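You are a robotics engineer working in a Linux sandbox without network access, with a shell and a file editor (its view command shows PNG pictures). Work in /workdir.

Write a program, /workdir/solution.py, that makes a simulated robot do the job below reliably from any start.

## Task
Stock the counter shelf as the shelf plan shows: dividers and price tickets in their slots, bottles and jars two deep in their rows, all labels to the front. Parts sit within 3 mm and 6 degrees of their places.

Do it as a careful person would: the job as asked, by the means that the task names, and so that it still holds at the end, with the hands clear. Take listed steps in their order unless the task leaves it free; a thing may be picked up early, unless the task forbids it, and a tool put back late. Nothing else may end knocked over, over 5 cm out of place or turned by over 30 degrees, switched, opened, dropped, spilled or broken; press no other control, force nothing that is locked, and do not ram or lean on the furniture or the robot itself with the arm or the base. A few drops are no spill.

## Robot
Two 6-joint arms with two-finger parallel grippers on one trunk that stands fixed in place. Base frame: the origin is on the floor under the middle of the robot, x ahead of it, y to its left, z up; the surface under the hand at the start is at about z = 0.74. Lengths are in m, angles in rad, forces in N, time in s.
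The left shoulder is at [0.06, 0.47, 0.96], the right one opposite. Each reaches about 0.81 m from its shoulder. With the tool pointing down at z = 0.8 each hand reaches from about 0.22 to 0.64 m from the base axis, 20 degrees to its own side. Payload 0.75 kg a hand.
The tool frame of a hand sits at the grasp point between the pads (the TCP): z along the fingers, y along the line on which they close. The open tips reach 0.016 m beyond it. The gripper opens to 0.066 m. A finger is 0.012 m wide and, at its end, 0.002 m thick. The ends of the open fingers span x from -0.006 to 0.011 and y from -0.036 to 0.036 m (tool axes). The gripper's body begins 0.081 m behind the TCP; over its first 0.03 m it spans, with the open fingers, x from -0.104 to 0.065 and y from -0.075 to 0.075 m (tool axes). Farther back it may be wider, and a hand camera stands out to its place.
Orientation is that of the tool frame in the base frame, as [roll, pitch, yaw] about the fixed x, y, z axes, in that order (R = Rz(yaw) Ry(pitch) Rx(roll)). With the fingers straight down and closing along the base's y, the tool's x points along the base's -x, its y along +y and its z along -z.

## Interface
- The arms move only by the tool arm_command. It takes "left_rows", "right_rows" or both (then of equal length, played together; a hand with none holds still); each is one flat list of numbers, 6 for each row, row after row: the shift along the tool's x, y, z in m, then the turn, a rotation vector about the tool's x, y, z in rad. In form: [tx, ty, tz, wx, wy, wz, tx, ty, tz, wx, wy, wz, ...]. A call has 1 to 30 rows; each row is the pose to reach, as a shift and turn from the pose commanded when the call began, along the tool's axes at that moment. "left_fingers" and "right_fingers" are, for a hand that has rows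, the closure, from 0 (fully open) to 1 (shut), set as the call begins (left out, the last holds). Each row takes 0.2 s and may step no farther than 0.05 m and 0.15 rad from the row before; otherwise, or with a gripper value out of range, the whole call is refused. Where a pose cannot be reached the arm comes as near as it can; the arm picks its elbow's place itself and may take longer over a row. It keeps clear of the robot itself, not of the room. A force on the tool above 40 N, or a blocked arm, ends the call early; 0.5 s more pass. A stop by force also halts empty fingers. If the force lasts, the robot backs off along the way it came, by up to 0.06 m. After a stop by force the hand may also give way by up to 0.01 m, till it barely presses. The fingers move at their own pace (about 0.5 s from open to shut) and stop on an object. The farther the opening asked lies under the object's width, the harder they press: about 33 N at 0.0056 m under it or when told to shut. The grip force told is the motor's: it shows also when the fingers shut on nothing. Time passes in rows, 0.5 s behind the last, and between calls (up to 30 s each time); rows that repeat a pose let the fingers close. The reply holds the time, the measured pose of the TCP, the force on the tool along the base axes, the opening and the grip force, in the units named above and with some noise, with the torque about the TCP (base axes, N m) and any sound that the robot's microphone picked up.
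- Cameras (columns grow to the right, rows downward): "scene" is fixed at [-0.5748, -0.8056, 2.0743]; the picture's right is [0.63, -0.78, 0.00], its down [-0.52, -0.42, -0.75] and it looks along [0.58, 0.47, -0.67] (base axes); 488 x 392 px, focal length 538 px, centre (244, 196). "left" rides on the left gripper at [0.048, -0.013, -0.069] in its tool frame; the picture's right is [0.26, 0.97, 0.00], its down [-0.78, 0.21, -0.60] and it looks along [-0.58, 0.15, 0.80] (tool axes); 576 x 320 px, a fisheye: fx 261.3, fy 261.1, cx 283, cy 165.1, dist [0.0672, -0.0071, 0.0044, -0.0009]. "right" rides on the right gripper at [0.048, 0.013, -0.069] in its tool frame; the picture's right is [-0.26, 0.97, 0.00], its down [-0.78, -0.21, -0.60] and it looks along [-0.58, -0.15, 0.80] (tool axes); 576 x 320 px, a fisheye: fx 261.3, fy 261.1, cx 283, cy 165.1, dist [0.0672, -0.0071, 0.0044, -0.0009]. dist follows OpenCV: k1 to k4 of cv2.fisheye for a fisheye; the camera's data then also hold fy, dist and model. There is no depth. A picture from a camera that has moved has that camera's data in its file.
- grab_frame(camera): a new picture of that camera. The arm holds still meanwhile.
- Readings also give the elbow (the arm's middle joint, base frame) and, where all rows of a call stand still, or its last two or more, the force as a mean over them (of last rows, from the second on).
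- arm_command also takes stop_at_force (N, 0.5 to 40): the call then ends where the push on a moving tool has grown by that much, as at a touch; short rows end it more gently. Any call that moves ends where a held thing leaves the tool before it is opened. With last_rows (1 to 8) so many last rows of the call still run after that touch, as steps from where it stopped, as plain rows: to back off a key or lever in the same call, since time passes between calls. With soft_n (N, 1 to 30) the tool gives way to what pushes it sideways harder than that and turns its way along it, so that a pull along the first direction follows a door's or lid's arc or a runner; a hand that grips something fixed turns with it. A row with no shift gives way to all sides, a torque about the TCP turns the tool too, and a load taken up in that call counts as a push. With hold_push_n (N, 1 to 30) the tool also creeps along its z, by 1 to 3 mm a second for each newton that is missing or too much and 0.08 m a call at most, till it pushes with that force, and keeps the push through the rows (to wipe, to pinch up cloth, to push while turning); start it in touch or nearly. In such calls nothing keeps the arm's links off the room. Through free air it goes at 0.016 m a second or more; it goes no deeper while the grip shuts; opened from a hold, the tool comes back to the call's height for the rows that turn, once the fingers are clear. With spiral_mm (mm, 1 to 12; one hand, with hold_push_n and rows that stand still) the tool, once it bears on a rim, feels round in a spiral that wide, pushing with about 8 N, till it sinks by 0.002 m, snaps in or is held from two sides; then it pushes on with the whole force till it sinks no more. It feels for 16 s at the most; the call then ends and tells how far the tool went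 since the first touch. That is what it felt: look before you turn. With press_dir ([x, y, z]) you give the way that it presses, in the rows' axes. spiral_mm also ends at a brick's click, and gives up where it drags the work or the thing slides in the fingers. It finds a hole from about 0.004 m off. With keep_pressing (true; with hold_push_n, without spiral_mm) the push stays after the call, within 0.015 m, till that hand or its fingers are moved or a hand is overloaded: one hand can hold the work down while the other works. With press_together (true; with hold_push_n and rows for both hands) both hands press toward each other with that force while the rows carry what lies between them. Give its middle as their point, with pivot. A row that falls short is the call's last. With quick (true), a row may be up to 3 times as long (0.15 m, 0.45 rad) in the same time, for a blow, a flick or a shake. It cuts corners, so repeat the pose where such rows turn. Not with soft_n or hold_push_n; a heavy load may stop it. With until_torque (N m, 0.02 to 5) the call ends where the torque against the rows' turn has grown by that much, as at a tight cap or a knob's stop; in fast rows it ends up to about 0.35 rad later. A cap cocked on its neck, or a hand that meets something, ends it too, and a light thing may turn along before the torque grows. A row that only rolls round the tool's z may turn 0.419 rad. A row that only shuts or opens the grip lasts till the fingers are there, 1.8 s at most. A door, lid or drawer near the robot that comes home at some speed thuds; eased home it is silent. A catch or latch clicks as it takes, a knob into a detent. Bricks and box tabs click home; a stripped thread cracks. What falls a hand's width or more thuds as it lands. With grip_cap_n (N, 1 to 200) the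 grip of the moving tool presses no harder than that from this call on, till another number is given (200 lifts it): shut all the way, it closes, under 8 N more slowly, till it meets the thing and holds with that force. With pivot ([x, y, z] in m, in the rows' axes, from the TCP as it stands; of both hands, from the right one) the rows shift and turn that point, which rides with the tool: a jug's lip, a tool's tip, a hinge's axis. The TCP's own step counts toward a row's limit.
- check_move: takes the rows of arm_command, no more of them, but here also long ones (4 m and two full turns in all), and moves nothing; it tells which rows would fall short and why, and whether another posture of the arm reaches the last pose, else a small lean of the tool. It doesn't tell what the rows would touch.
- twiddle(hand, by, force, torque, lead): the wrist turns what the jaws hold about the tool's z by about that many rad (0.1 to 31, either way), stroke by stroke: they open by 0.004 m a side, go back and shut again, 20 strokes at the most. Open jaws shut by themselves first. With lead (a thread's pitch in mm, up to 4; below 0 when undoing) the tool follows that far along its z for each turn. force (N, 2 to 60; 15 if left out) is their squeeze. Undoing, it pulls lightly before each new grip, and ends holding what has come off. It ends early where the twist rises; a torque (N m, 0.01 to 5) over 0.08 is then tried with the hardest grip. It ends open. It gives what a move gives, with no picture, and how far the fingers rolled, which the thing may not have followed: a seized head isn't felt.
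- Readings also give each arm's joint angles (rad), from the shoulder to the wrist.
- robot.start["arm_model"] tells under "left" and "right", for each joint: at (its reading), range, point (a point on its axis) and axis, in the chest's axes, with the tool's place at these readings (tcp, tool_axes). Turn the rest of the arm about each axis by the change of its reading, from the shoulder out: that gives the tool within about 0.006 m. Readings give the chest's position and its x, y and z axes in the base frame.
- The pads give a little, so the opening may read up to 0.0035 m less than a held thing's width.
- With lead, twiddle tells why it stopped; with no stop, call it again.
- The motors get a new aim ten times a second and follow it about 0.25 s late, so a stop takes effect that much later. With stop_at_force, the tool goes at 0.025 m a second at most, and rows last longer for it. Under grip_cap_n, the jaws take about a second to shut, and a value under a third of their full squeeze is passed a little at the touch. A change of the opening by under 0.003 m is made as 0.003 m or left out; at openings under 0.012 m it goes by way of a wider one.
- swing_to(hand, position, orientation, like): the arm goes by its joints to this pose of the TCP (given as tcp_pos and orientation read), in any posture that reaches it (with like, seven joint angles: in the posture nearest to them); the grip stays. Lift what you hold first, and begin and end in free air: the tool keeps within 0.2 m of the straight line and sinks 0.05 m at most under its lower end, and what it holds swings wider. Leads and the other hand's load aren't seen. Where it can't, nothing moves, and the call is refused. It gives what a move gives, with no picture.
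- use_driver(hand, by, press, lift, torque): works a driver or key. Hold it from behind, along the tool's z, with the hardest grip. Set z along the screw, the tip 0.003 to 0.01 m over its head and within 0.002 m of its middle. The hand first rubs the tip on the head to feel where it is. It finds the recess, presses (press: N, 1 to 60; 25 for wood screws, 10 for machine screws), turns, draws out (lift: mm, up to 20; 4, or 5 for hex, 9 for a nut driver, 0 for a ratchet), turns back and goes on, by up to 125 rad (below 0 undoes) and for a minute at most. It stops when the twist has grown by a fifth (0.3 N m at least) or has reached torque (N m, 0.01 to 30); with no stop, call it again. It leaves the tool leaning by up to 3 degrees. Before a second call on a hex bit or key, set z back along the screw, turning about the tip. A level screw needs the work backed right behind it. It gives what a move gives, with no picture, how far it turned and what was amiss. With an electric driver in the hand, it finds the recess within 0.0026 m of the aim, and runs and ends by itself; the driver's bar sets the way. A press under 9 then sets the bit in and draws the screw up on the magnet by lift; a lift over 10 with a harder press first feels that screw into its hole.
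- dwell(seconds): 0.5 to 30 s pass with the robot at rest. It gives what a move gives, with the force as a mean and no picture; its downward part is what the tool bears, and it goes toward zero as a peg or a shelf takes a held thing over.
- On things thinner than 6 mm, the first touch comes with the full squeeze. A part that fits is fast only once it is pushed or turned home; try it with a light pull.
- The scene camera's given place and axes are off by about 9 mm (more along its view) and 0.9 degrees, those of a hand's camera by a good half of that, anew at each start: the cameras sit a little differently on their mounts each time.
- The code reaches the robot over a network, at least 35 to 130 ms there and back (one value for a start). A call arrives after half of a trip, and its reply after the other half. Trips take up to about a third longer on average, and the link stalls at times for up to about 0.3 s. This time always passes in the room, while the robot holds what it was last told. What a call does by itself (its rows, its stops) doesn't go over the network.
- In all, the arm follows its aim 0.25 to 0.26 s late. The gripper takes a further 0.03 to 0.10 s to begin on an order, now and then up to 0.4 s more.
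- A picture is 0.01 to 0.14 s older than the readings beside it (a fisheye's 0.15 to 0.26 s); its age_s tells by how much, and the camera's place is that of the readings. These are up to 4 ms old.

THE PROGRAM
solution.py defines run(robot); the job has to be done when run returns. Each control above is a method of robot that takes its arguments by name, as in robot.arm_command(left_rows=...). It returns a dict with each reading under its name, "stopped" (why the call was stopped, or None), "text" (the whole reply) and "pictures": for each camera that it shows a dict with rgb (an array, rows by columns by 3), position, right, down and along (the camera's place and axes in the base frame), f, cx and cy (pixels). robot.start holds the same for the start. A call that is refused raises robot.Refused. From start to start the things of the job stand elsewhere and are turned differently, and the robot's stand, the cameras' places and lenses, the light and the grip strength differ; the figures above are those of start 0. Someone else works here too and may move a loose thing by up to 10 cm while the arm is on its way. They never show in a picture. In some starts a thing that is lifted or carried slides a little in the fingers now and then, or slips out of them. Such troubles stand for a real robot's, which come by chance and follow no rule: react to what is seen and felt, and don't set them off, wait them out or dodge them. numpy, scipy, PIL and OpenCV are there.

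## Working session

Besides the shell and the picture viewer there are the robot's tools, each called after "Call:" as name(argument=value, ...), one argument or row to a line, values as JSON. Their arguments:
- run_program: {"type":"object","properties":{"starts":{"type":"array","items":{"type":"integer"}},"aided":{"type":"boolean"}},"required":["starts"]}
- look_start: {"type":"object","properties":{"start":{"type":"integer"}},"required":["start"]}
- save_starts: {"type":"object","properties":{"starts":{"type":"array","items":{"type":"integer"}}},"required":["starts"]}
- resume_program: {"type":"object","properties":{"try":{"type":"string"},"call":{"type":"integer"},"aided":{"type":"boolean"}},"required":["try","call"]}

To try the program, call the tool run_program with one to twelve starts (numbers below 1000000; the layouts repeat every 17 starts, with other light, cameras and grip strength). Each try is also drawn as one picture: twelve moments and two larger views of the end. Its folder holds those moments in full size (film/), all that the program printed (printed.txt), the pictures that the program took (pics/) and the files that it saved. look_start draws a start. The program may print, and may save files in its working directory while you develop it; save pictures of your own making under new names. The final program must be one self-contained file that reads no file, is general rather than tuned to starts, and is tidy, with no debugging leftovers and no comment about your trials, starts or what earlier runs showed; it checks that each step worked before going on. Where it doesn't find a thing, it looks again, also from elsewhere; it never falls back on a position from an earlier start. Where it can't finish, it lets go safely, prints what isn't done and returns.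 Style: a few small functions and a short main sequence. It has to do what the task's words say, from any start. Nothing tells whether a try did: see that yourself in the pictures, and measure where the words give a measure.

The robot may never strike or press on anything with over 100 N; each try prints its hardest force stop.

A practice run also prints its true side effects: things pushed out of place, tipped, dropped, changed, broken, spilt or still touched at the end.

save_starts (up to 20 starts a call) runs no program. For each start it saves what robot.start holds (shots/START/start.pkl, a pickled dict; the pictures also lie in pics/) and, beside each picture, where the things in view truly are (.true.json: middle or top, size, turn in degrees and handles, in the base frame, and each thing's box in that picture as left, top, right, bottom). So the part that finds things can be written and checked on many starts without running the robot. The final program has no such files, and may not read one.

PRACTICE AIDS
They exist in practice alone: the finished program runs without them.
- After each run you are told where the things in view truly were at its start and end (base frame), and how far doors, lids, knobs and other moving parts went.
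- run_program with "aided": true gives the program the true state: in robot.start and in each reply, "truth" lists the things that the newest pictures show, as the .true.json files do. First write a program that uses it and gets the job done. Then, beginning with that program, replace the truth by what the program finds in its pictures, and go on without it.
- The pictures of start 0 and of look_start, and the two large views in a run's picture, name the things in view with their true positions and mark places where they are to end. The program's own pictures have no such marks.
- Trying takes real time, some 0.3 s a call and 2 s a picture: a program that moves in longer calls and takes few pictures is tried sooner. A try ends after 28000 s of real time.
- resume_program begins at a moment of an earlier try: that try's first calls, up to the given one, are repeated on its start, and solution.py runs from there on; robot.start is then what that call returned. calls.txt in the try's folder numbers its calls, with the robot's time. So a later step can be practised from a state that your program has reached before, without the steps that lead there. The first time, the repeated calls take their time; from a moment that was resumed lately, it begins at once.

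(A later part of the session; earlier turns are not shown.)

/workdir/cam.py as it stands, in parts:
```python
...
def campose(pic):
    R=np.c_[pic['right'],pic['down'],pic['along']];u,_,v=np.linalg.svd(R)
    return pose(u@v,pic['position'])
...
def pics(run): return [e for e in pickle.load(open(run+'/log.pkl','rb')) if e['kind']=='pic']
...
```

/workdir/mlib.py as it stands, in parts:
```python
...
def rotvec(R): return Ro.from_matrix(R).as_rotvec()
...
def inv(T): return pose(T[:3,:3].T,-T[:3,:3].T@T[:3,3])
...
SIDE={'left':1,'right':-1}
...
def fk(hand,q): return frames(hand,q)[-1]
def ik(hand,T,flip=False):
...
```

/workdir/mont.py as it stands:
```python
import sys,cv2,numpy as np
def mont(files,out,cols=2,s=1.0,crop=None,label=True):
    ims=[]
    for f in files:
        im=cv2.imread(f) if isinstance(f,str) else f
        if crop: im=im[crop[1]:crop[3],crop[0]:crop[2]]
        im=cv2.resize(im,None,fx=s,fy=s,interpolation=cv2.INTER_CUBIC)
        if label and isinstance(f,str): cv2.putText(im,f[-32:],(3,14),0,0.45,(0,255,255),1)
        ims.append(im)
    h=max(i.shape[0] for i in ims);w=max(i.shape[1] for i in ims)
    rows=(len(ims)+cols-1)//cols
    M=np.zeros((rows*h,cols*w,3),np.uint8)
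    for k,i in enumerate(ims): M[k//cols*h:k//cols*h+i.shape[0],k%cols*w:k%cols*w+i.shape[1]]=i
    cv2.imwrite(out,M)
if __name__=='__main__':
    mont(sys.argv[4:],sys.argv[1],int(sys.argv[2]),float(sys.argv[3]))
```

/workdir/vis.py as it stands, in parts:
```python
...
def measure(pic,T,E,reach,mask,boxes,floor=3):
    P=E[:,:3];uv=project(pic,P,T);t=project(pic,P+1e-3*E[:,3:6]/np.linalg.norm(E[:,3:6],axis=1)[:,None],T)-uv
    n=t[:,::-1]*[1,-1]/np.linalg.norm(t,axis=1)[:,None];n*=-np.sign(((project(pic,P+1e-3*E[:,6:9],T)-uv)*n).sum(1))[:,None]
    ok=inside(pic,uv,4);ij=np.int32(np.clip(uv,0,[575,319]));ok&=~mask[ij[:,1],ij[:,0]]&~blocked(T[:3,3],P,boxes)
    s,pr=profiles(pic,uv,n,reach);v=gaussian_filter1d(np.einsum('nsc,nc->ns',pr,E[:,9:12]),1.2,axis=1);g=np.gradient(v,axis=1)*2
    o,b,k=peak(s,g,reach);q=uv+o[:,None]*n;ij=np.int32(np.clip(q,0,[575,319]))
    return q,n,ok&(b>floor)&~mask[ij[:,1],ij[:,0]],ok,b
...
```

View /workdir/tmp/a.png

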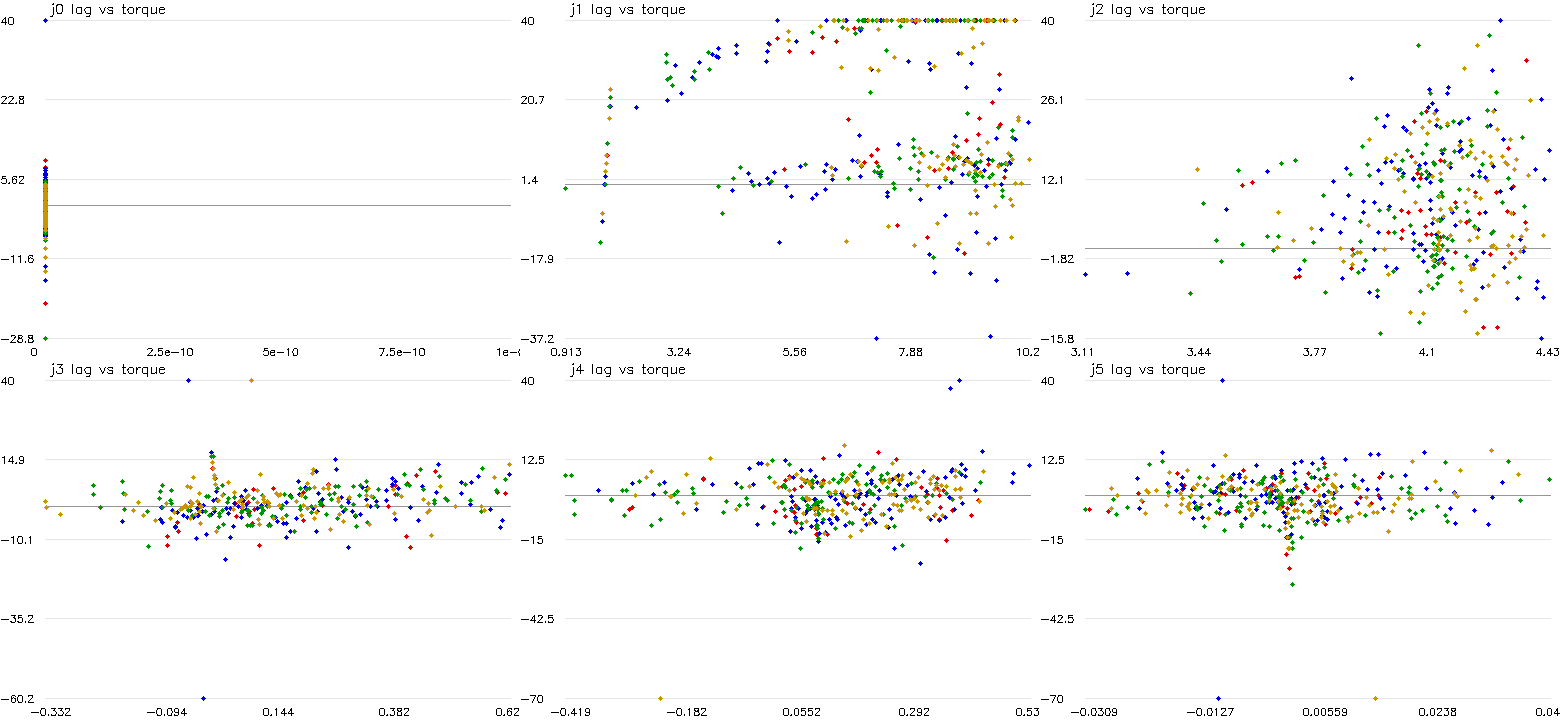

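```bash
cd /workdir && python3 - <<'E'
from mlib import *
log=pickle.load(open('runs/006_start3/log.pkl','rb'))
L=[e for e in log if 'j' in e and e['kind']=='move']
q0=L[0]['qc'].copy();q0[0]-=.002;print(q0)
for j in range(6):
    E=[e for e in L if e['j']==j]
    print('j',j);print(' cmd',' '.join('%4d'%round((e['qc']-q0)[j]*1e3) for e in E))
    for k in range(6):
        if k==j or j in(0,1,4): print(' q%d '%k,' '.join('%4d'%round((e['q']-q0)[k]*1e3) for e in E))
    if j==1: print(' Fz ',' '.join('%4d'%round(e['force'][2]) for e in E))
print(L[3]['text'])
print(repr(L[3]['q']),L[3]['T'][:3,3])
E
```

```text
[ 0.9526  0.6314  1.1946 -0.7815  0.9581 -1.8405]
j 0
 cmd    2    4    6    8   10   10    8    6    4    2    0   -2   -4   -6   -8  -10  -12  -14  -16  -18  -18  -16  -14  -12  -10   -8   -6   -4   -2    0
 q0     0    0    2    3    7    7    7    7    5    2    0   -2   -2   -5   -7   -9  -11  -12  -14  -16  -16  -16  -16  -14  -14  -12   -9   -7   -4   -2
 q1     6    6    6    8    8    8    8    8    8    8    8   10   10   10   10   10   10   10   10   11   11   11   11   11   11   11   11   11   11   13
 q2    13   11   11   11    9    9    9    9    9    9    9    9    9    9    9    9    9    9    9    9    9    9    9    9    9    9    9    9    8    8
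 q3     9    9    7    7    7    7    7    7    7    7    7    7    2    2    2    2    2    2    2    2    2    2    2    2    2    2    2    2    2    0
 q4     0    0    0    0    0    0    0    0    0    0   -2   -2   -2   -2   -2   -2   -2   -2   -2   -2   -2   -2   -2   -2   -2   -2   -2    2    4    0
 q5    -6   -4    0   -2   -2   -2   -4   -4   -4   -6   -6   -7    5    3    3    3    3    3    3    3    3    3    3    3    1    1    1    1    1    3
j 1
 cmd    8   16   24   32   40   40   32   24   16    8    0   -8  -16  -24  -32  -40  -48  -56  -64  -72  -72  -64  -56  -48  -40  -32  -24  -16   -8    0
 q0     0    0    0    0    0    0    0    0    0    0    0    0    0    0    0    0    0    0    0    0    0    0    0    0    0    0    0    0    0    0
 q1    13   22   30   39   44   44   44   44   44   44   43   39   29   29   15   11   -1   -3  -17  -25  -25  -25  -25  -25  -25  -25  -24  -13   -3    1
 q2     9    8    4    4    4    4    4    4    4    6   16   16   16   11   11   11   11    6    6    6    6    8    6    8    8    8    9    9    8    8
 q3     0    4    5    5    0    2    4    2    0    0    0    2    0    2    0    0   -2    2    2    2    2    2    5    0   -3   -2   -2    2    7    7
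 q4     0   -2    4    2    2    2    2    2    4    4   -7   -3   -3   -2   -2    2    4    9    2    2    2    0    2    2    2    0    0    2    5    2
 q5     7    1    1    1    7    1   -2    1    1    7    7    1    5    1    5    3    5   -2   -2   -2   -2    1   -2    3    8    3    5    3   -2    1
 Fz     2    0    2    0    2    0    1    0   -1   -1    0   -2   -1   -3   -2   -3   -2   -3   -1   -1   -2   -1    0    1    1    1    1    0   -1    2
j 2
 cmd    5   10   15   20   25   25   20   15   10    5    0   -5  -10  -15  -20  -25  -30  -35  -40  -45  -45  -40  -35  -30  -25  -20  -15  -10   -5    0
 q2    11   13   16   30   30   30   30   30   27   18   15   13    6   -5   -8  -13  -15  -17  -20  -24  -26  -26  -26  -22  -12  -10   -8   -3    1    4
j 3
 cmd    4    8   12   16   20   20   16   12    8    4    0   -4   -8  -12  -16  -20  -24  -28  -32  -36  -36  -32  -28  -24  -20  -16  -12   -8   -4    0
 q3     2    9    9   18   18   18   18   18    7   11   11   -2   -3   -3  -12  -12  -21  -21  -30  -31  -31  -31  -33  -21  -21  -19  -19  -16  -12    2
j 4
 cmd    4    8   12   16   20   20   16   12    8    4    0   -4   -8  -12  -16  -20  -24  -28  -32  -36  -36  -32  -28  -24  -20  -16  -12   -8   -4    0
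 q0     2    2    0    0    0    0    0    0    0    0    0    0    0    0    0    0    0    0    0    0    0    0    0    0    0    0    0    0    0    0
 q1    15   15   15   15   15   15   15   15   15   15   15   15   15   15   15   15   15   15   15   15   15   15   15   15   15   15   15   15   15   15
 q2     4    6    8    8   11   11   13   11   15   15   16   16   15   15   15    9    9    9    9    9    9    9    9   11   11   11   11   11   13   13
 q3     2    2    2    2    2    2    2    2    2    2    2    2    4    4    4    4    4    5    2    9    7    7    5    2    4    5    5    4    2    2
 q4     7    7    7   14   14   14   14   16    2    5   -5   -2  -10   -9  -17  -16  -17  -29  -29  -33  -33  -33  -33  -31  -28  -17  -17  -12  -12   -2
 q5     0    0    0    0    0    0    0    0    1    1    1    1    1    1    0    0   -2   -2    0   -4   -4   -4   -4    7    1    1    1    0    1    1
j 5
 cmd    4    8   12   16   20   20   16   12    8    4    0   -4   -8  -12  -16  -20  -24  -28  -32  -36  -36  -32  -28  -24  -20  -16  -12   -8   -4    0
 q5     1    1   15   15   15   15   15   15   15   14    3    3    3  -13  -14  -14  -14  -18  -25  -27  -27  -27  -27  -27  -27  -16  -16  -16   -7   -4
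time: 14.3
left_tcp_pos: [0.496, 0.0501, 0.9412]
left_orientation: [-3.124, -0.768, -0.016]
left_force: [-2.0, 2.9, 1.1]
left_ft_torque: [0.05, 0.01, 0.04]
left_opening: 0.0661
left_finger_force: 0.0
left_joint angles: [0.956, 0.639, 0.0, 1.206, -0.775, 0.958, -1.843]
left_elbow: [0.191, 0.285, 1.1661]
right_tcp_pos: [0.2498, -0.42, 1.0478]
right_orientation: [3.129, 0.0, -3.14]
right_force: [2.3, 1.1, 0.8]
right_ft_torque: [-0.03, -0.04, -0.01]
right_opening: 0.0661
right_finger_force: 0.0
right_joint angles: [0.244, -0.543, 0.0, 2.114, 0.012, 1.569, 0.243]
right_elbow: [-0.041, -0.4949, 1.2481]
left joints allow a turn about the tool's z of: [1.222, -4.887]
chest position: [-0.0, 0.0001, 0.9598]
chest axes: [[1.0, 0.0, 0.0], [0.0, 1.0, 0.0], [0.0, 0.0, 1.0]]
array([ 0.956,  0.639,  1.206, -0.775,  0.958, -1.843]) [0.496  0.0501 0.9412]
```

```bash
cd /workdir && df -h . | tail -1 && cat ex2.py | head -40 && python3 - <<'E'
import pickle,numpy as np
from mlib import *
from cam import campose
for s in (0,1,5,9):
    d=pickle.load(open(f'shots/{s}/start.pkl','rb'))
    print(s,d['left_tcp_pos'],d['right_tcp_pos'],d['chest position'],[ (k,np.round(v,4)) for k,v in d['pictures']['left'].items() if k in('f','fy','cx','cy','dist')])
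    for h in SIDE:
        q=np.array(d[h+'_joint angles'])[[0,1,3,4,5,6]];M=inv(fk(h,q))@campose(d['pictures'][h]);print('  ',M[:3,3],M[:3,0],M[:3,2])
print(d.keys())
E
cat runs/005_start0/calls.txt | head -8
```

```text
/dev/vda        252G  1.8G   80G   3% /
SH={0.4004:(.43,-.025),0.3496:(.416,-.152),0.3417:(.444,.108),0.3188:(.544,.026)}
def run(robot):
    log=[];arms={h:Arm(robot,h,log) for h in SIDE};L,R=arms.values()
    k=min(SH,key=lambda k:abs(k-robot.start['left_tcp_pos'][0]));X,Y=SH[k]
    rng=np.random.default_rng(int(k*1e4))
    park={h:pose(aim(0,0),[.25,.42*SIDE[h],1.05]) for h in SIDE}
    try:
        for h,A in arms.items():
            A.go(pose(A.cmd[:3,:3],[*A.cmd[:2,3],1.06]));A.go(park[h])
        for h,A in arms.items():
            for f in(1,.5,0): A.go(A.cmd,fingers=f,hold=3);A.shot('fingers')
            for roll in(0,180):
                n=0
                while n<16:
                    az=rng.uniform(-20,60)*-SIDE[h];tilt=rng.uniform(0,30) if roll==0 else rng.uniform(10,65)
                    Rm=aim(az,tilt,roll+rng.uniform(-30,30))
                    look=Rm@np.array([-.58,.15*SIDE[h],.8])
                    look2=Rm@np.array([-.3,.08*SIDE[h],.95])
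                    tgt=np.array([X+rng.uniform(.0,.07),Y+rng.uniform(-.12,.12),.78]);z=rng.uniform(.89,1.0)
                    cam=tgt-look2*(z+.06-.78)/-look2[2]
                    T=pose(Rm,cam-Rm@[.048,-.013*SIDE[h],-.069])
                    q=best_ik(h,T,A.q)
                    if q is None or abs(q[4])<.25 or ik(h,T)[1]<.01 or T[2,3]<.885: continue
                    low=min((T@[x,0,-.1,1])[2] for x in(-.105,.065))
                    if low<.88 or T[0,3]>X+.12 or abs(T[1,3]-Y)>.17: continue
                    if h=='left' and T[1,3]-Y>.08 and T[0,3]>X and T[2,3]<.98: continue
                    n+=1
                    try:
                        if abs(q-A.q).max()>1.2:
                            up=A.cmd.copy();up[2,3]=max(up[2,3],1.0);up[0,3]-=.04;A.go(up)
                            up=T.copy();up[2,3]=max(up[2,3],1.0);up[0,3]-=.04;qq=best_ik(h,up,q)
                            t=A.r['time'];swing(A,up,qq);print('swing',A.r['time']-t,*A.err())
                        A.go(T,hold=2)
                    except robot.Refused as e: print('refused',e);continue
                    print(h,T[:3,3],*A.err(),A.q,np.abs(A.q-q).max().round(3));A.shot('cal')
            up=A.cmd.copy();up[2,3]=1.05;up[0,3]-=.05;A.go(up);swing(A,park[h],ik(h,park[h])[0])
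        if k==0.4004:
            T=pose(aim(0,0),[.33,.10,1.05]);L.go(T)
            Rm=aim(90,50);R.go(pose(aim(0,0),[.33,-.2,1.08]));R.go(pose(Rm,[.33,-.08,1.12]));R.shot('grip')
            for roll in(30,60,90,120,180):
0 [0.4004, 0.196, 0.9949] [0.3297, -0.1279, 0.9943] [0.0002, -0.0, 0.96] [('f', np.float64(261.3)), ('cx', np.float64(283.0)), ('cy', np.float64(165.1)), ('fy', np.float64(261.1)), ('dist', array([ 0.0672, -0.0071,  0.0044, -0.0009]))]
   [ 0.0467 -0.0144 -0.0688] [ 0.2572  0.9664 -0.0014] [-0.5774  0.1548  0.8016]
   [ 0.0481  0.0132 -0.0701] [-0.2543  0.9671 -0.0013] [-0.5788 -0.1511  0.8013]
1 [0.3073, 0.1765, 1.0886] [0.3438, -0.0839, 0.9942] [0.0001, 0.0, 0.9601] [('f', np.float64(261.3)), ('cx', np.float64(283.0)), ('cy', np.float64(165.1)), ('fy', np.float64(261.1)), ('dist', array([ 0.0672, -0.0071,  0.0044, -0.0009]))]
   [ 0.0491 -0.012  -0.0694] [ 0.2569  0.9664 -0.0013] [-0.5768  0.1544  0.8021]
   [ 0.0474  0.0125 -0.07  ] [-0.2572  0.9663 -0.0027] [-0.5769 -0.1513  0.8027]
5 [0.3424, 0.2936, 1.0799] [0.3523, -0.0346, 0.993] [-0.0001, -0.0001, 0.96] [('f', np.float64(261.3)), ('cx', np.float64(283.0)), ('cy', np.float64(165.1)), ('fy', np.float64(261.1)), ('dist', array([ 0.0672, -0.0071,  0.0044, -0.0009]))]
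   [ 0.0464 -0.0142 -0.0695] [ 0.2562  0.9666 -0.0014] [-0.5769  0.1541  0.8021]
   [ 0.0481  0.014  -0.07  ] [-0.258   0.9661  0.    ] [-0.5763 -0.154   0.8026]
9 [0.3289, 0.2597, 1.1226] [0.2883, -0.0299, 1.0356] [-0.0, -0.0002, 0.9601] [('f', np.float64(261.3)), ('cx', np.float64(283.0)), ('cy', np.float64(165.1)), ('fy', np.float64(261.1)), ('dist', array([ 0.0672, -0.0071,  0.0044, -0.0009]))]
   [ 0.0496 -0.0123 -0.0688] [0.2592 0.9658 0.0003] [-0.5744  0.1539  0.804 ]
   [ 0.0464  0.0124 -0.0692] [-0.2565  0.9665  0.0038] [-0.5771 -0.1562  0.8016]
dict_keys(['stopped', 'text', 'time', 'left_tcp_pos', 'left_orientation', 'left_force', 'left_ft_torque', 'left_opening', 'left_finger_force', 'left_joint angles', 'left_elbow', 'right_tcp_pos', 'right_orientation', 'right_force', 'right_ft_torque', 'right_opening', 'right_finger_force', 'right_joint angles', 'right_elbow', 'chest position', 'chest axes', 'pictures', 'arm_model'])
1 1.4 s arm_command
2 4.0 s arm_command
3 5.4 s arm_command
4 8.4 s arm_command
5 10.6 s arm_command
6 10.7 s grab_frame
7 12.3 s arm_command
8 12.4 s grab_frame
```

```bash
cd /workdir && python3 - <<'E'
from cam import *
for s in(0,3):
  P=pics(f'runs/005_start{s}')
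  for h in SIDE:
    E=[e for e in P if e['hand']==h and e['tag']=='cal']
    A=np.array([(inv(e['T'])@campose(e['pic']))[:3,3] for e in E])*1e3
    B=np.array([(inv(fk(h,e['q']))@e['T'])[:3,3] for e in E])*1e3
    C=np.array([rotvec((inv(fk(h,e['q']))@e['T'])[:3,:3]) for e in E])*1e3
    print(s,h,A.mean(0),A.std(0),'| fk',B.mean(0),B.std(0),C.std(0))
print(E[0]['pic']['position'],E[0]['pic']['right'],E[0]['pic'].keys())
log=pickle.load(open('runs/006_start3/log.pkl','rb'))
L=[e for e in log if e.get('j')==0 and e['kind']=='move']
for e in L[:12]: print(e['q'],ik('left',e['T'])[0]-e['q'])
E
```

```text
0 left [ 46.9172 -12.7721 -68.8316] [1.1085 0.9634 0.2726] | fk [-0.042   0.0862 -0.2445] [0.2883 0.2628 0.3527] [0.9134 1.1369 1.0591]
0 right nan nan | fk nan nan nan
3 left [ 47.6847 -12.558  -68.9186] [1.2449 0.7567 0.4025] | fk [-0.0577 -0.0856  0.0128] [0.3458 0.2749 0.3423] [0.9221 1.0643 0.842 ]
3 right [ 47.898   12.6573 -69.944 ] [0.2422 0.4672 0.1367] | fk [-0.1161 -0.0369 -0.0197] [0.4244 0.3068 0.3223] [1.147  1.1309 0.9382]
[0.3467 0.0008 0.9942] [-0.3363  0.9415 -0.021 ] dict_keys(['position', 'right', 'down', 'along', 'f', 'cx', 'cy', 'fy', 'dist', 'model', 'age_s', 'rgb'])
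[ 0.953  0.637  1.208 -0.773  0.958 -1.847] [-0.0001  0.0016 -0.0037  0.0021  0.0041 -0.0006]
[ 0.953  0.637  1.206 -0.773  0.958 -1.845] [-0.0001  0.0011 -0.0011  0.0005  0.0018  0.0005]
[ 0.955  0.637  1.206 -0.775  0.958 -1.841] [ 0.0007  0.0006 -0.0013  0.0029  0.0022 -0.0021]
[ 0.956  0.639  1.206 -0.775  0.958 -1.843] [ 0.0003 -0.0008 -0.0014  0.0026  0.0015 -0.0021]
[ 0.96   0.639  1.204 -0.775  0.958 -1.843] [ 0.0003 -0.0008  0.0013 -0.0004  0.0018  0.0015]
[ 0.96   0.639  1.204 -0.775  0.958 -1.843] [ 0.0004 -0.0005  0.0008 -0.0003  0.002   0.0014]
[ 0.96   0.639  1.204 -0.775  0.958 -1.845] [ 0.0004 -0.0004  0.0003  0.0001  0.0017  0.0023]
[ 0.96   0.639  1.204 -0.775  0.958 -1.845] [ 0.0003 -0.0001  0.      0.      0.0015  0.0022]
[ 0.958  0.639  1.204 -0.775  0.958 -1.845] [ 0.0001 -0.0005  0.0018 -0.0002 -0.0009  0.0016]
[ 0.955  0.639  1.204 -0.775  0.958 -1.847] [-0.0003  0.001  -0.0012  0.0028  0.001  -0.0007]
[ 0.953  0.639  1.204 -0.775  0.956 -1.847] [0.     0.0004 0.0002 0.0002 0.0014 0.0007]
[ 0.951  0.641  1.204 -0.775  0.956 -1.848] [-0.0001 -0.0017  0.0003  0.0031  0.0001 -0.0008]<stdin>:9: RuntimeWarning: Mean of empty slice.
numpy/_core/_methods.py:144: RuntimeWarning: invalid value encountered in scalar divide
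  ret = ret.dtype.type(ret / rcount)
numpy/_core/_methods.py:222: RuntimeWarning: Degrees of freedom <= 0 for slice
  ret = _var(a, axis=axis, dtype=dtype, out=out, ddof=ddof,
numpy/_core/_methods.py:180: RuntimeWarning: invalid value encountered in divide
  arrmean = um.true_divide(arrmean, div, out=arrmean,
numpy/_core/_methods.py:214: RuntimeWarning: invalid value encountered in scalar divide
  ret = ret.dtype.type(ret / rcount)
```

```bash
mkdir -p /workdir/src /workdir/dev && cd /workdir && cat > src/a_geometry.py <<'E'
"""Stock the counter shelf: dividers, price tickets, bottles and jars, as the shelf plan shows.

All places are in the shelf's frame: origin under the middle of the red rail's front, x into the
shelf, y to the left, z up from the floor. Each arm first calibrates itself on the shelf's edges.
"""
import cv2
import numpy as np
from scipy.ndimage import gaussian_filter1d
from scipy.spatial.transform import Rotation

X, Y, Z = np.eye(3)


class Trouble(Exception):
    """A step did not work."""


# ---------------------------------------------------------------- poses

def turn(axis, angle):
    """Rotation matrices about axis 0, 1 or 2, for any array of angles."""
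    R = np.zeros(np.shape(angle) + (3, 3))
    i, j = (axis + 1) % 3, (axis + 2) % 3
    R[..., axis, axis] = 1
    R[..., i, i] = R[..., j, j] = np.cos(angle)
    R[..., j, i] = np.sin(angle)
    R[..., i, j] = -np.sin(angle)
    return R


def pose(p=(0, 0, 0), R=np.eye(3)):
    p, R = np.asarray(p, float), np.asarray(R, float)
    T = np.zeros(np.broadcast_shapes(p.shape[:-1], R.shape[:-2]) + (4, 4))
    T[..., :3, :3], T[..., :3, 3], T[..., 3, 3] = R, p, 1
    return T


def upright(x, y, z, yaw=0.):
    return pose((x, y, z), turn(2, yaw))


def inv(T):
    return np.linalg.inv(T)


def apply(T, points):
    return np.asarray(points, float) @ np.swapaxes(T[..., :3, :3], -1, -2) + (T[..., None, :3, 3] if T.ndim > 2 else T[:3, 3])


def shifted(T, by):
    return pose(T[..., :3, 3] + by, T[..., :3, :3])


def nudge(T, twist):
    """T after a shift and a turn along its own axes."""
    return T @ pose(twist[:3], cv2.Rodrigues(np.array(twist[3:6], float))[0])


def between(A, B):
    """The twist with which nudge takes A to B."""
    D = inv(A) @ B
    return np.concatenate([D[..., :3, 3], Rotation.from_matrix(D[..., :3, :3]).as_rotvec()], -1)


def yaw_of(T):
    return np.arctan2(T[..., 1, 0], T[..., 0, 0])


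def wrap(angle):
    return (angle + np.pi) % (2 * np.pi) - np.pi


def unit(v):
    return v / np.linalg.norm(v, axis=-1, keepdims=True)


def aim(heading, tilt, roll=0.):
    """Tool axes leaning by tilt from straight down toward heading. At roll 0 the camera is underneath."""
    return turn(2, heading) @ turn(1, np.pi - np.asarray(tilt)) @ turn(2, roll)


def lattice(*axes):
    return np.stack(np.meshgrid(*axes, indexing='ij'), -1).reshape(-1, len(axes))


def jacobian(f, x, step=1e-5):
    r = f(x)
    return r, np.stack([(f(x + step * e) - r) / step for e in np.eye(len(x))], -1)


def solve(f, spread, x=None, rounds=3, outlier=1.):
    """Robust least squares on f(x), with x held near zero by its spread. Gives x, its information and f(x)."""
    spread = np.asarray(spread, float)
    x = np.zeros(len(spread)) if x is None else x
    for _ in range(rounds):
        r, J = jacobian(f, x)
        w = 1 / (1 + (r / outlier) ** 2)
        H = J.T @ (J * w[:, None]) + np.diag(spread ** -2)
        x = x - np.linalg.solve(H, J.T @ (w * r) + x / spread ** 2)
    return x, H, f(x)


# ---------------------------------------------------------------- kinematics

LIMITS = np.array([[-3.054, -1.815, .035, -3.054, -1.833, -3.054], [3.054, 1.222, 3.107, 3.054, 2.199, 3.054]])
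UPPER_ARM, ELBOW_BEND, FOREARM, HAND = np.hypot(.0595, .3), np.arctan2(.0595, .3), .3, .1998


def shoulder(side):
    return np.array([.06, .47 * side, .96])


def links(side, q):
    """Frames of the elbow, the wrist and the tool for joint angles q, in the base frame."""
    upper = turn(2, -side * q[..., 0]) @ turn(1, q[..., 1])
    elbow = pose(shoulder(side) + upper @ (.0595, 0, .3), upper @ turn(1, q[..., 2]))
    wrist = elbow @ pose((0, 0, FOREARM), turn(2, -side * q[..., 3]) @ turn(1, q[..., 4]))
    return elbow, wrist, wrist @ pose((0, 0, HAND), turn(2, -side * q[..., 5]))


def inverse_kinematics(side, T, flip):
    """Joint angles for tool poses T (nan out of reach); flip bends the wrist the other way."""
    w = T[..., :3, 3] - HAND * T[..., :3, 2] - shoulder(side)
    heading, r = np.arctan2(w[..., 1], w[..., 0]), np.hypot(w[..., 0], w[..., 1])
    c = (r ** 2 + w[..., 2] ** 2 - UPPER_ARM ** 2 - FOREARM ** 2) / (2 * UPPER_ARM * FOREARM)
    bend = np.arccos(np.where(abs(c) < 1, c, np.nan))
    lean = np.arctan2(r, w[..., 2]) - np.arctan2(FOREARM * np.sin(bend), UPPER_ARM + FOREARM * c)
    M = np.swapaxes(turn(2, heading) @ turn(1, lean + bend), -1, -2) @ T[..., :3, :3]
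    s = -1 if flip else 1
    return np.stack([-side * heading, lean - ELBOW_BEND, bend + ELBOW_BEND,
                     -side * np.arctan2(s * M[..., 1, 2], s * M[..., 0, 2]), s * np.arccos(np.clip(M[..., 2, 2], -1, 1)),
                     -side * np.arctan2(s * M[..., 2, 1], -s * M[..., 2, 0])], -1)


E
cat > src/b_view.py <<'E'
# ---------------------------------------------------------------- pictures

# A finger in the tool frame, y from its pad: two convex parts, and the corners of its outline.
FINGER_PARTS = [np.array([[9.2, 0, 16], [-1.1, 0, 16], [-26, 6, -60], [-26, 24, -60], [21.5, 25.5, -42], [21, 3, -40]]) / 1000,
                np.array([[x, y, z] for x, z in [(0, -70), (0, -40), (22, -40), (28, -47), (29, -56), (27, -70)] for y in (3, 25)]) / 1000]
FINGER_OUTLINE = np.array([[16.3, 15.6, -20], [9, .06, 16], [-1.18, -.11, 15.64], [-16.35, 3.78, -30]]) / 1000


def both_fingers(points, opening):
    return [(points + Y * opening / 2) * (1, side, 1) for side in (1, -1)]


class View:
    """A picture of a hand's fisheye camera; T is the camera's place."""

    def __init__(self, picture, arm):
        self.rgb = picture['rgb'].astype(np.float32)
        self.size = np.array(self.rgb.shape[1::-1])
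        self.focal = np.array([picture['f'], picture['fy']])
        self.centre = np.array([picture['cx'], picture['cy']]) - .5
        self.lens = np.r_[np.array(picture['dist'])[::-1], 1]
        self.q, self.opening = arm.q, arm.opening
        self.locate(arm)

    def locate(self, arm):
        """Take the camera's place and the fingers' shadow from the arm's present calibration."""
        self.mount, self.T = arm.mount, arm.tool(self.q) @ arm.mount
        mask = np.zeros(self.rgb.shape[:2], np.uint8)
        t = np.linspace(0, 1, 9)[:, None, None, None]
        for part in FINGER_PARTS:
            for V in both_fingers(part, self.opening):
                uv = self.project((V[:, None] * t + V * (1 - t)).reshape(-1, 3), self.mount)
                cv2.fillConvexPoly(mask, cv2.convexHull(np.int32(uv.clip(-900, 1500))), 1)
        v, u = np.indices(mask.shape)
        mask[np.hypot(u - self.centre[0], v - self.centre[1]) > 298] = 1
        mask[[0, -1]] = mask[:, [0, -1]] = 1
        self.free = np.float32(cv2.dilate(mask, np.ones((7, 7))) == 0)

    def project(self, points, T=None):
        T = self.T if T is None else T
        P = (np.asarray(points, float) - T[:3, 3]) @ T[:3, :3]
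        r = np.hypot(P[..., 0], P[..., 1]) + 1e-12
        angle = np.minimum(np.arctan2(r, P[..., 2]), 1.5)
        return P[..., :2] * (angle * np.polyval(self.lens, angle ** 2) / r)[..., None] * self.focal + self.centre

    def rays(self, uv):
        xy = (np.asarray(uv, float) - self.centre) / self.focal
        angle = d = np.linalg.norm(xy, axis=-1, keepdims=True) + 1e-12
        for _ in range(8):
            angle = d / np.polyval(self.lens, angle ** 2)
        return np.concatenate([xy / d * np.sin(angle), np.cos(angle)], -1) @ self.T[:3, :3].T

    def on_level(self, uv, z):
        """Where the rays of these pixels meet the height z."""
        d = self.rays(uv)
        return self.T[:3, 3] + d * (z - self.T[2, 3]) / np.minimum(d[..., 2:], -1e-3)

    def sees(self, uv):
        return sample(self.free, uv) > .99


def sample(image, uv):
    uv = np.asarray(uv, np.float32)
    flat = uv.reshape(-1, 2)
    padded = np.concatenate([flat, np.zeros((1024 - len(flat) % 1024, 2), np.float32)]).reshape(-1, 1024, 2)
    out = cv2.remap(image, padded, None, cv2.INTER_LINEAR)
    return out.reshape((-1,) + image.shape[2:])[:len(flat)].reshape(uv.shape[:-1] + image.shape[2:])


def edge(a, b, count, inward=(0, 0, 0), colour=(0, 0, 0)):
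    """Rows of point, direction, inward direction and the step in colour that is met on going inward."""
    a, b = np.array(a, float), np.array(b, float)
    t = (np.arange(count)[:, None] + .5) / count
    return np.c_[a + t * (b - a), np.tile(np.r_[unit(b - a), inward, colour], (count, 1))]


def edge_normals(view, edges, T):
    """Pixels of the edge points and the inward normals there, for a camera at T."""
    uv = view.project(edges[:, :3], T)
    normal = unit(view.project(edges[:, :3] + 1e-3 * edges[:, 3:6], T) - uv + 1e-9)[:, ::-1] * (1, -1)
    inward = ((view.project(edges[:, :3] + 1e-3 * edges[:, 6:9], T) - uv) * normal).sum(1)
    return uv, normal * np.where(inward < 0, -1, 1)[:, None]


def strips(image, uv, normal, reach):
    """The picture along each normal in half pixels, averaged a little along the edge."""
    steps = np.arange(-reach - 2, reach + 2.01, .5)
    along = normal[:, None, None, ::-1] * (1, -1) * np.array([-1.5, 0, 1.5])[:, None, None]
    values = sample(image, uv[:, None, None] + steps[:, None] * normal[:, None, None] + along).mean(1)
    return steps, gaussian_filter1d(values, 1.2, axis=1)


def strongest(steps, slope, reach):
    """Place and height of each row's best peak within reach; the height is 0 where there is none."""
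    slope = np.where(abs(steps) <= reach + .5, slope, -1e9)
    k = np.argmax(slope * np.exp(-.15 * (steps / reach) ** 2), 1)
    a, b, c = (slope[np.arange(len(k)), k + i] for i in (-1, 0, 1))
    peak = (np.minimum(a, c) > -1e8) & (b >= np.maximum(a, c))
    return steps[k] + .25 * peak * (a - c) / np.minimum(a - 2 * b + c, -1e-6), b * peak


def find_edges(view, edges, T, reach):
    """Seek each edge point along its normal. Gives the pixels found, the normals and the edges' strength."""
    uv, normal = edge_normals(view, edges, T)
    steps, values = strips(view.rgb, uv, normal, reach)
    slope = 2 * np.gradient(values, axis=1)
    signed = np.einsum('nsc,nc->ns', slope, edges[:, 9:12])
    slope = np.where(edges[:, 9:12].any(1)[:, None], signed, np.linalg.norm(slope, axis=2) / 1.7)
    offset, strength = strongest(steps, slope, reach)
    return uv + offset[:, None] * normal, normal, strength


def block(low, high, T=np.eye(4)):
    """A box as its middle's pose and its half sizes."""
    low, high = np.array(low, float), np.array(high, float)
    return T @ pose((low + high) / 2), abs(high - low) / 2


def hidden(eye, points, boxes):
    out = np.zeros(len(points), bool)
    for T, half in boxes:
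        start = apply(inv(T), eye)
        way = apply(inv(T), points) - start + 1e-12
        a, b = (-half - start) / way, (half - start) / way
        enter, leave = np.minimum(a, b).max(1), np.maximum(a, b).min(1)
        out |= (enter < leave) & (leave > 0) & (enter < 1 - .002 / np.linalg.norm(way, axis=1))
    return out


E
cat > src/c_arm.py <<'E'
# ---------------------------------------------------------------- an arm

OPEN = .066


class Arm:
    """One arm with its calibration. q is what the motors read, T the true place of the tool."""

    def __init__(self, robot, name):
        self.robot, self.name, self.side = robot, name, 1 if name == 'left' else -1
        self.base, self.offset = np.eye(4), np.zeros(6)
        along, right = unit(np.array([-.577, .153 * self.side, .802])), np.array([.256 * self.side, .967, 0])
        right = unit(right - along * (right @ along))
        self.mount = pose((.048, -.013 * self.side, -.0695), np.c_[right, np.cross(along, right), along])
        self.heading, self.extra_lag = np.ones(6), np.zeros((2, 6))
        self.read(robot.start)
        self.command = self.q

    def read(self, reply):
        """Take the readings; the finer reading of the TCP smooths the encoders' steps."""
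        q = np.delete(reply[self.name + '_joint angles'], 2)
        at = np.array(reply[self.name + '_tcp_pos'])
        self.q = q + solve(lambda d: (links(self.side, q + d)[2][:3, 3] - at) / .00015, [.0006] * 6, rounds=1, outlier=1e3)[0]
        self.opening, self.stopped = reply[self.name + '_opening'], reply['stopped']

    def tool(self, q):
        return self.base @ links(self.side, q + self.offset)[2]

    @property
    def T(self):
        return self.tool(self.q)

    def joints(self, T, flip=None):
        flip = self.q[4] + self.offset[4] < 0 if flip is None else flip
        return inverse_kinematics(self.side, inv(self.base) @ T, flip) - self.offset

    def look(self):
        return View(self.robot.grab_frame(camera=self.name)['pictures'][self.name], self)

    def lag(self, q, heading):
        """By how much joints that move this way rest off their command, from friction and weight."""
        out = np.hypot(*(links(self.side, q)[1][:2, 3] - shoulder(self.side)[:2]))
        rising = np.array([.002, .012 + .066 * out, .016, .002, .002, .003]) + self.extra_lag[0]
        falling = np.array([-.002, .004, .001, -.001, -.002, -.003]) + self.extra_lag[1]
        return np.where(heading < 0, rising, falling)

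    def swing(self, q):
        T = links(self.side, q)[2]
        self.read(self.robot.swing_to(hand=self.name, position=T[:3, 3].tolist(), like=np.insert(q, 2, 0).tolist(),
                                      orientation=Rotation.from_matrix(T[:3, :3]).as_euler('xyz').tolist()))
        self.command = self.q if self.stopped else q

    def send(self, commands, opening=None, **options):
        """Play joint commands as rows, putting in more rows where a step would be too long."""
        rows = [self.command]
        for q in commands:
            step = between(*links(self.side, np.array([rows[-1], q]))[2])
            count = int(max(np.linalg.norm(step[:3]) / .04, np.linalg.norm(step[3:]) / .12)) + 1
            rows += list(np.linspace(rows[-1], q, count + 1)[1:])
        if opening is not None:
            options[self.name + '_fingers'] = float(np.clip(1 - opening / OPEN, 0, 1))
        for first in range(0, len(rows) - 1, 30):
            poses = links(self.side, np.array(rows[first:first + 31]))[2]
            options[self.name + '_rows'] = between(poses[0], poses[1:]).ravel().tolist()
            self.read(self.robot.arm_command(**options))
            self.command = self.q if self.stopped else rows[first + len(poses) - 1]
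            if self.stopped:
                break

    def follow(self, path, rest=1, **options):
        """Lead the joints along a path, with each command set ahead by the joint's lag."""
        commands, before = [], self.q
        for q in path:
            moving = abs(q - before) > .001
            self.heading = np.where(moving, np.sign(q - before), self.heading)
            before = np.where(moving, q, before)
            commands.append(q - self.lag(q, self.heading))
        self.send(commands + commands[-1:] * rest, **options)

    def line(self, goal, pace=.02, **options):
        """Move the tool straight to a pose, by pace metres a row."""
        start = self.T
        step = between(start, goal)
        count = int(max(np.linalg.norm(step[:3]) / pace, np.linalg.norm(step[3:]) / (4 * pace))) + 1
        path = self.joints(np.array([nudge(start, step * (k + 1) / count) for k in range(count)]))
        if np.isnan(path).any():
            raise Trouble(f'the {self.name} arm does not reach that far')
        self.follow(path, **options)


E
cat > src/d_shelf.py <<'E'
# ---------------------------------------------------------------- the shelf, and calibration on it

COUNTER, FLOOR, RAIL_TOP, SIDE_TOP, BACK_TOP = .740, .770, .782, .815, .8395
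RAIL, DEPTH, INNER, OUTER = .020, .160, .200, .206
DIVIDER_SLOTS = (.12, .04, -.04, -.12)
TICKET_SLOTS = {'coriander': .12, 'tandoori': 0., 'herb': -.08, 'cheese': -.16}
SHELF = [block((0, -OUTER, COUNTER), (RAIL, OUTER, RAIL_TOP - .001)),
         block((DEPTH, -OUTER, COUNTER), (DEPTH + .006, OUTER, BACK_TOP)),
         block((RAIL, INNER, COUNTER), (DEPTH, OUTER, SIDE_TOP)),
         block((RAIL, -INNER, COUNTER), (DEPTH, -OUTER, SIDE_TOP))]
REDDER, LESS_RED, DARKER, LIGHTER = (0, -.6, -.4), (1, 0, 0), (-.4, -.3, -.3), (.4, .3, .3)


def slot_edges(eye, middle, half, counts, colour):
    out = []
    for axis in (0, 1):
        for sign in (1, -1):
            normal = np.eye(3)[axis] * sign
            along = np.eye(3)[1 - axis] * half[1 - axis] * (.9 if counts[axis] > 2 else .5)
            p = np.array(middle) + normal * half[axis] - Z * .00045
            if (eye - p) @ normal > eye[2] - p[2]:
                p += .00045 * (normal + Z)
            out.append(edge(p - along, p + along, counts[axis], -normal, colour))
    return out


def shelf_edges(eye):
    """The shelf's edges that show well from this place."""
    out = [edge((DEPTH, -INNER, FLOOR), (DEPTH, INNER, FLOOR), 40, -X, LIGHTER),
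           edge((DEPTH, -OUTER, BACK_TOP), (DEPTH, OUTER, BACK_TOP), 30, -Z, DARKER)]
    if not -.01 < eye[0] < 0:
        out.append(edge((0, -OUTER, RAIL_TOP), (0, OUTER, RAIL_TOP), 40, X, LESS_RED if eye[0] < 0 else REDDER))
    if not RAIL < eye[0] < 2 * RAIL:
        out.append(edge((RAIL, -OUTER, RAIL_TOP), (RAIL, OUTER, RAIL_TOP), 40, -X, REDDER if eye[0] < RAIL else LESS_RED))
    if not 0 < eye[0] < RAIL:
        x, z = (0, COUNTER + .001) if eye[0] < 0 else (RAIL, FLOOR)
        out.append(edge((x, -OUTER, z), (x, OUTER, z), 30, Z, REDDER))
    for s in (1, -1):
        within = s * eye[1] < OUTER
        out.append(edge((.002, s * OUTER, RAIL_TOP), (RAIL - .002, s * OUTER, RAIL_TOP), 4, -s * Y, REDDER if within else LESS_RED))
        out.append(edge((2 * RAIL, s * INNER, FLOOR), (DEPTH - .005, s * INNER, FLOOR), 8, -s * Y, LIGHTER))
        if within and eye[0] < -.02:
            out.append(edge((0, s * OUTER, COUNTER + .005), (0, s * OUTER, RAIL_TOP - .003), 4, -s * Y, REDDER))
        if s * eye[1] < INNER - .02:
            out.append(edge((RAIL + .005, s * INNER, SIDE_TOP), (DEPTH - .005, s * INNER, SIDE_TOP), 8, -Z, DARKER))
    for y in DIVIDER_SLOTS:
        out += slot_edges(eye, (.0898, y, FLOOR), (.0622, .0025), (1, 12), DARKER)
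    for y in TICKET_SLOTS.values():
        out += slot_edges(eye, (.0098, y, RAIL_TOP), (.003, .0308), (7, 2), (-1, 0, 0))
    return np.vstack(out)


def seek_shelf(view, span, step):
    """The camera's place after a search for the red rail, the pale floor and the slots, within span of the guess."""
    r, g, b = cv2.split(cv2.GaussianBlur(view.rgb, (0, 0), 1.5) + 8)
    red, pale = np.float32((r > 1.7 * g) & (r > 1.6 * b)), np.float32((b > 1.05 * r) & (b > 110) & (b < 1.5 * r))
    lines = cv2.morphologyEx(np.log(g), cv2.MORPH_BLACKHAT, np.ones((11, 11))).clip(0, .3) / .3
    lines = cv2.GaussianBlur(lines * cv2.dilate(pale, np.ones((9, 9))), (0, 0), 2)
    clues = [(lattice((.003, .017), np.linspace(-.2, .2, 21), [RAIL_TOP]), 4 * red - 2),
             (lattice(np.arange(.035, .16, .03), np.linspace(-.19, .19, 14), [FLOOR]), pale - .5),
             (lattice(np.arange(.035, .15, .02), DIVIDER_SLOTS, [FLOOR]), 4 * lines),
             (lattice((.005, .015), (-.22, -.215, .215, .22), [RAIL_TOP]), -2 * red)]
    shifts = lattice(np.arange(-span, span, step), np.arange(-span, span, step), [0])
    yaws = np.radians(np.arange(-4, 4.1, 2) if span < .1 else np.arange(-12, 12.1, 3))
    score = np.array([sum(sample(image * view.free, view.project(P @ turn(2, yaw).T + shifts[:, None])).sum(1)
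                          for P, image in clues) for yaw in yaws])
    i, k = np.unravel_index(score.argmax(), score.shape)
    return inv(upright(*shifts[k], yaws[i])) @ view.T


def track_shelf(view, T, reaches, boxes=(), spread=(.01,) * 3 + (.04,) * 3):
    """Fit the camera's place to the shelf's edges. Gives it, its information and the share of edges that agree."""
    guess, x = T, None
    for reach in reaches:
        edges = shelf_edges(T[:3, 3])
        edges = edges[view.sees(view.project(edges[:, :3], T)) & ~hidden(T[:3, 3], edges[:, :3], SHELF + list(boxes))]
        uv, normal, strength = find_edges(view, edges, T, reach)
        good = (strength > 3) & view.sees(uv)
        x, H, r = solve(lambda x: ((view.project(edges[good, :3], nudge(guess, x)) - uv[good]) * normal[good]).sum(1) * 4 / reach, spread, x)
        T = nudge(guess, x)
    return T, H, (abs(r) < 2).sum() / max(len(edges), 60)


def fit_mount(arm, views):
    """The camera's place on the hand, from the open fingers' outline in the mean of some pictures."""
    view = views[0]
    grey = np.mean([v.rgb for v in views], (0, 3), np.float32)
    edges = np.vstack([part for a, b, c, d in both_fingers(FINGER_OUTLINE, view.opening)
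                       for part in (edge(a, a + .95 * (b - a), 16, X), edge((3 * b + c) / 4, (b + 3 * c) / 4, 4, Z),
                                    edge(c + .06 * (d - c), d, 16, -X))])
    edges[:, 6:9] = np.cross(edges[:, 3:6], edges[:, :3] - arm.mount[:3, 3]) * np.sign(-edges[:, 1:2])
    uv, normal = edge_normals(view, edges, arm.mount)
    shifts = lattice(*[np.arange(-.016, .0161, .001)] * 3)
    tries = view.project(edges[:, :3] - shifts[:, None], arm.mount)
    light = np.log(cv2.GaussianBlur(grey, (0, 0), 1.5) + 15)
    score = np.minimum(sample(light, tries + 2.5 * normal) - sample(light, tries - 2.5 * normal), .6).mean(1)
    x = np.r_[shifts[score.argmax()] @ arm.mount[:3, :3], 0, 0, 0]
    for reach in (6, 4, 3, 2):
        uv, normal = edge_normals(view, edges, nudge(arm.mount, x))
        steps, values = strips(grey, uv, normal, reach)
        offset, strength = strongest(steps, np.gradient(values, axis=1), reach)
        uv, good = uv + offset[:, None] * normal, strength > 2
        x, H, r = solve(lambda x: ((view.project(edges[good, :3], nudge(arm.mount, x)) - uv[good]) * normal[good]).sum(1) * 2,
                        [.005] * 6, x, outlier=reach / 2)
    if (abs(r) < 2).sum() < 40:
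        raise Trouble(f'the {arm.name} camera does not show its fingers')
    return nudge(arm.mount, x), H


def whitening(information, floor):
    """The matrix that puts an error in units of its spread, given a fit's information and a further covariance."""
    return np.linalg.cholesky(inv(inv(information) + floor)).T


def fit_arm(arm, sightings, mount, mount_information):
    """Fit the joints' offsets, the base's place and the camera's mount to the camera places found on the shelf."""
    q, seen = np.array([s[0] for s in sightings]), np.array([s[1] for s in sightings])
    weights = []
    for joints, T, H in sightings:
        J = jacobian(lambda d: between(T, arm.tool(joints + d) @ mount), np.zeros(6))[1]
        weights.append(whitening(H / 4, J @ J.T * .0008 ** 2 + np.diag([.0002] * 3 + [.0005] * 3) ** 2))
    mount_weight = whitening(mount_information / 4, np.diag([.0001] * 3 + [.0005] * 3) ** 2)
    level = upright(*arm.base[:2, 3], 0, yaw_of(arm.base))

    def take(x):
        arm.offset, arm.base, arm.mount = np.r_[0, x[:5]], nudge(level, x[5:11]), nudge(mount, x[11:])

    def errors(x):
        take(x)
        return np.r_[np.einsum('nij,nj->ni', weights, between(seen, arm.tool(q) @ arm.mount)).ravel(), mount_weight @ x[11:]]

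    spread = [.01, .01, .05, .05, .05] + [.2, .2, .003, .0005, .0005, .2] + [.003] * 3 + [.006] * 3
    x = solve(errors, spread, outlier=1e3)[0]
    x, _, r = solve(errors, spread, x, outlier=2.5)
    take(x)
    return np.sqrt((r[:-6].reshape(-1, 6) ** 2).mean(1))


E
cat > build.py <<'E'
"""build.py [dev files...]: lib.py = src/*; solution.py = src/* (+ dev files)"""
import sys,glob
src=''.join(open(f).read() for f in sorted(glob.glob('/workdir/src/*.py')))
open('/workdir/lib.py','w').write(src)
if sys.argv[1:]==['final']: open('/workdir/solution.py','w').write(src)
elif sys.argv[1:]: open('/workdir/solution.py','w').write(src+'\n'+'\n'.join(open('/workdir/'+f).read() for f in sys.argv[1:]))
E
python3 build.py; cat > tmp/t1.py <<'E'
import sys;sys.path.insert(0,'/workdir')
from lib import *
import pickle,time
np.set_printoptions(precision=2,suppress=True,linewidth=160)
class Rb: pass
SH={0:(.43,-.025),2:(.416,-.152),3:(.444,.108),11:(.544,.026)}
V,Xm=pickle.load(open('/workdir/tmp/mounts.pkl','rb'))
for s in(2,11):
    rb=Rb();rb.start=pickle.load(open(f'/workdir/shots/{s}/start.pkl','rb'))
    log=[e for e in pickle.load(open(f'/workdir/runs/005_start{s}/log.pkl','rb')) if e['kind']=='pic' and e['tag']=='cal']
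    for h in('left','right'):
        a=Arm(rb,h);a.base=upright(-.47,0,0);vs=[]
        for e in [e for e in log if e['hand']==h][::3]:
            a.q=e['q'];a.opening=e['open'];vs.append(View(e['pic'],a))
        t=time.time();M,H=fit_mount(a,vs);print(s,h,between(a.mount,M)*1e3,Xm[s,h]*1e3,time.time()-t);a.mount=M
        S=[]
        for v in vs:
            v.locate(a);t=time.time()
            T=seek_shelf(v,.2,.008) if not S else v.T
            if not S: v.T=T
            if len(S)<3: T=seek_shelf(v,.04,.003)
            T,Hs,share=track_shelf(v,T,(8,8,6,4,3,2,2))
            if not S: a.base=T@inv(a.tool(v.q)@a.mount)@a.base
            S.append((v.q,T,Hs));r=fit_arm(a,S,M,H);print(round(share,2),round(time.time()-t,1),end='; ')
        print('\n',r,np.degrees(a.offset),inv(a.base)[:3,3]*1e3,np.degrees(yaw_of(a.base)),between(M,a.mount)*1e3)
E
export OMP_NUM_THREADS=1 OPENBLAS_NUM_THREADS=1; python3 tmp/t1.py
```

```text
2 left [-1.02 -1.96 -0.6   4.11  4.87 -3.51] [-1.23 -2.02 -0.58  4.89  5.46 -3.64] 0.47132134437561035
0.92 0.3; 0.92 0.1; 0.93 0.1; 0.96 0.1; 0.94 0.1; 0.95 0.1; 0.95 0.1; 0.96 0.1; 0.91 0.1; 0.94 0.1; 0.97 0.1; 
 [0.65 0.26 0.39 0.56 0.93 0.74 0.52 0.64 0.51 0.53 0.65] [ 0.    0.3  -0.28 -1.58  1.74  0.95] [ 430.38 -120.73   -2.06] -0.558367032701386 [-0.41 -0.03  0.03  0.04  4.18  0.45]
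2 right [ 4.04 -4.83  7.07 -0.95  1.76 12.2 ] [ 4.03 -4.88  7.06 -0.4   3.8  12.21] 0.26134347915649414
0.74 0.3; 0.64 0.1; 0.77 0.1; 0.81 0.1; 0.66 0.1; 0.77 0.1; 0.6 0.1; 0.67 0.1; 0.74 0.1; 0.65 0.1; 
 [0.83 1.05 0.47 0.59 1.46 1.04 2.1  0.91 0.37 1.15] [ 0.    0.12  0.08 -1.45  0.03  2.27] [432.63 -49.69  -1.42] 0.32743386952529463 [ 0.39 -0.12  0.01 -1.83 -3.    0.35]
11 left [ 2.33  0.09 -5.62  1.52 -0.73  5.02] [ 2.22 -0.01 -5.59  1.45 -1.22  5.25] 0.446627140045166
0.98 0.3; 0.98 0.1; 0.98 0.1; 0.99 0.1; 0.95 0.1; 0.99 0.1; 0.89 0.1; 0.86 0.1; 0.92 0.1; 0.97 0.1; 0.99 0.1; 
 [0.56 0.5  0.66 0.7  0.59 0.37 0.55 0.53 0.5  0.37 2.43] [ 0.    0.04  0.27 -2.14  0.4  -1.01] [532.04  31.53  -0.65] -0.35056129010366816 [ 0.04 -0.15 -0.01 -1.78  0.19  0.13]
11 right [-2.48 -8.88 -6.71  7.29  0.75  4.38] [-2.71 -8.73 -6.75 10.23  4.38  3.89] 0.2681300640106201
0.93 0.3; 0.93 0.1; 0.94 0.1; 0.93 0.1; 0.92 0.1; 0.92 0.1; 0.92 0.1; 0.96 0.1; 0.9 0.1; 0.89 0.1; 0.91 0.1; 
 [0.76 0.26 0.41 0.57 0.86 0.77 0.64 0.72 0.6  0.98 0.71] [ 0.    0.12 -0.35  2.26 -1.48  1.82] [531.25  31.78  -2.78] -0.42351960927414484 [ 0.04 -0.21 -0.04 -1.85  0.35  0.78]
```

```bash
cd /workdir && cat > tmp/t2.py <<'E'
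import sys;sys.path.insert(0,'/workdir')
from cam import *
from mont import mont
log=pickle.load(open('/workdir/runs/006_start0/log.pkl','rb'))
S=[(0,y,-.105,.027) for y in(-.05,-.025,0,.025,.05)]+[(.05,-.013,-.082,.017),(.035,-.013,-.095,.017),(-.078,0,-.112,.03),(-.05,0,-.125,.03),(0,0,-.15,.04),(0,0,-.2,.04)]
S=np.array(S);ims=[];T=None
for e in log:
    if e['kind']=='move' and e['hand']=='left': T=e['T']
    if e['kind']=='pic':
        p=e['pic'];im=cv2.resize((255*(p['rgb'][...,::-1]/255)**.55).astype(np.uint8),None,fx=2,fy=2,interpolation=cv2.INTER_CUBIC)
        P=S[:,:3]@T[:3,:3].T+T[:3,3];uv=project(p,P);d=np.linalg.norm(P-p['position'],axis=1)
        for u,r in zip(uv,S[:,3]/d*270): cv2.circle(im,tuple(np.int32(u*2)),int(r*2),(0,255,0),1)
        u=np.int32(project(p,T[:3,3])*2);cv2.circle(im,tuple(u),3,(0,0,255),-1)
        c=np.int32(uv.mean(0)*2);x0=max(0,c[0]-260);ims.append(im[:,x0:x0+520])
mont(ims,'/workdir/tmp/a.png',3,1)
E
python3 tmp/t2.py
```

```text
(no output)
```

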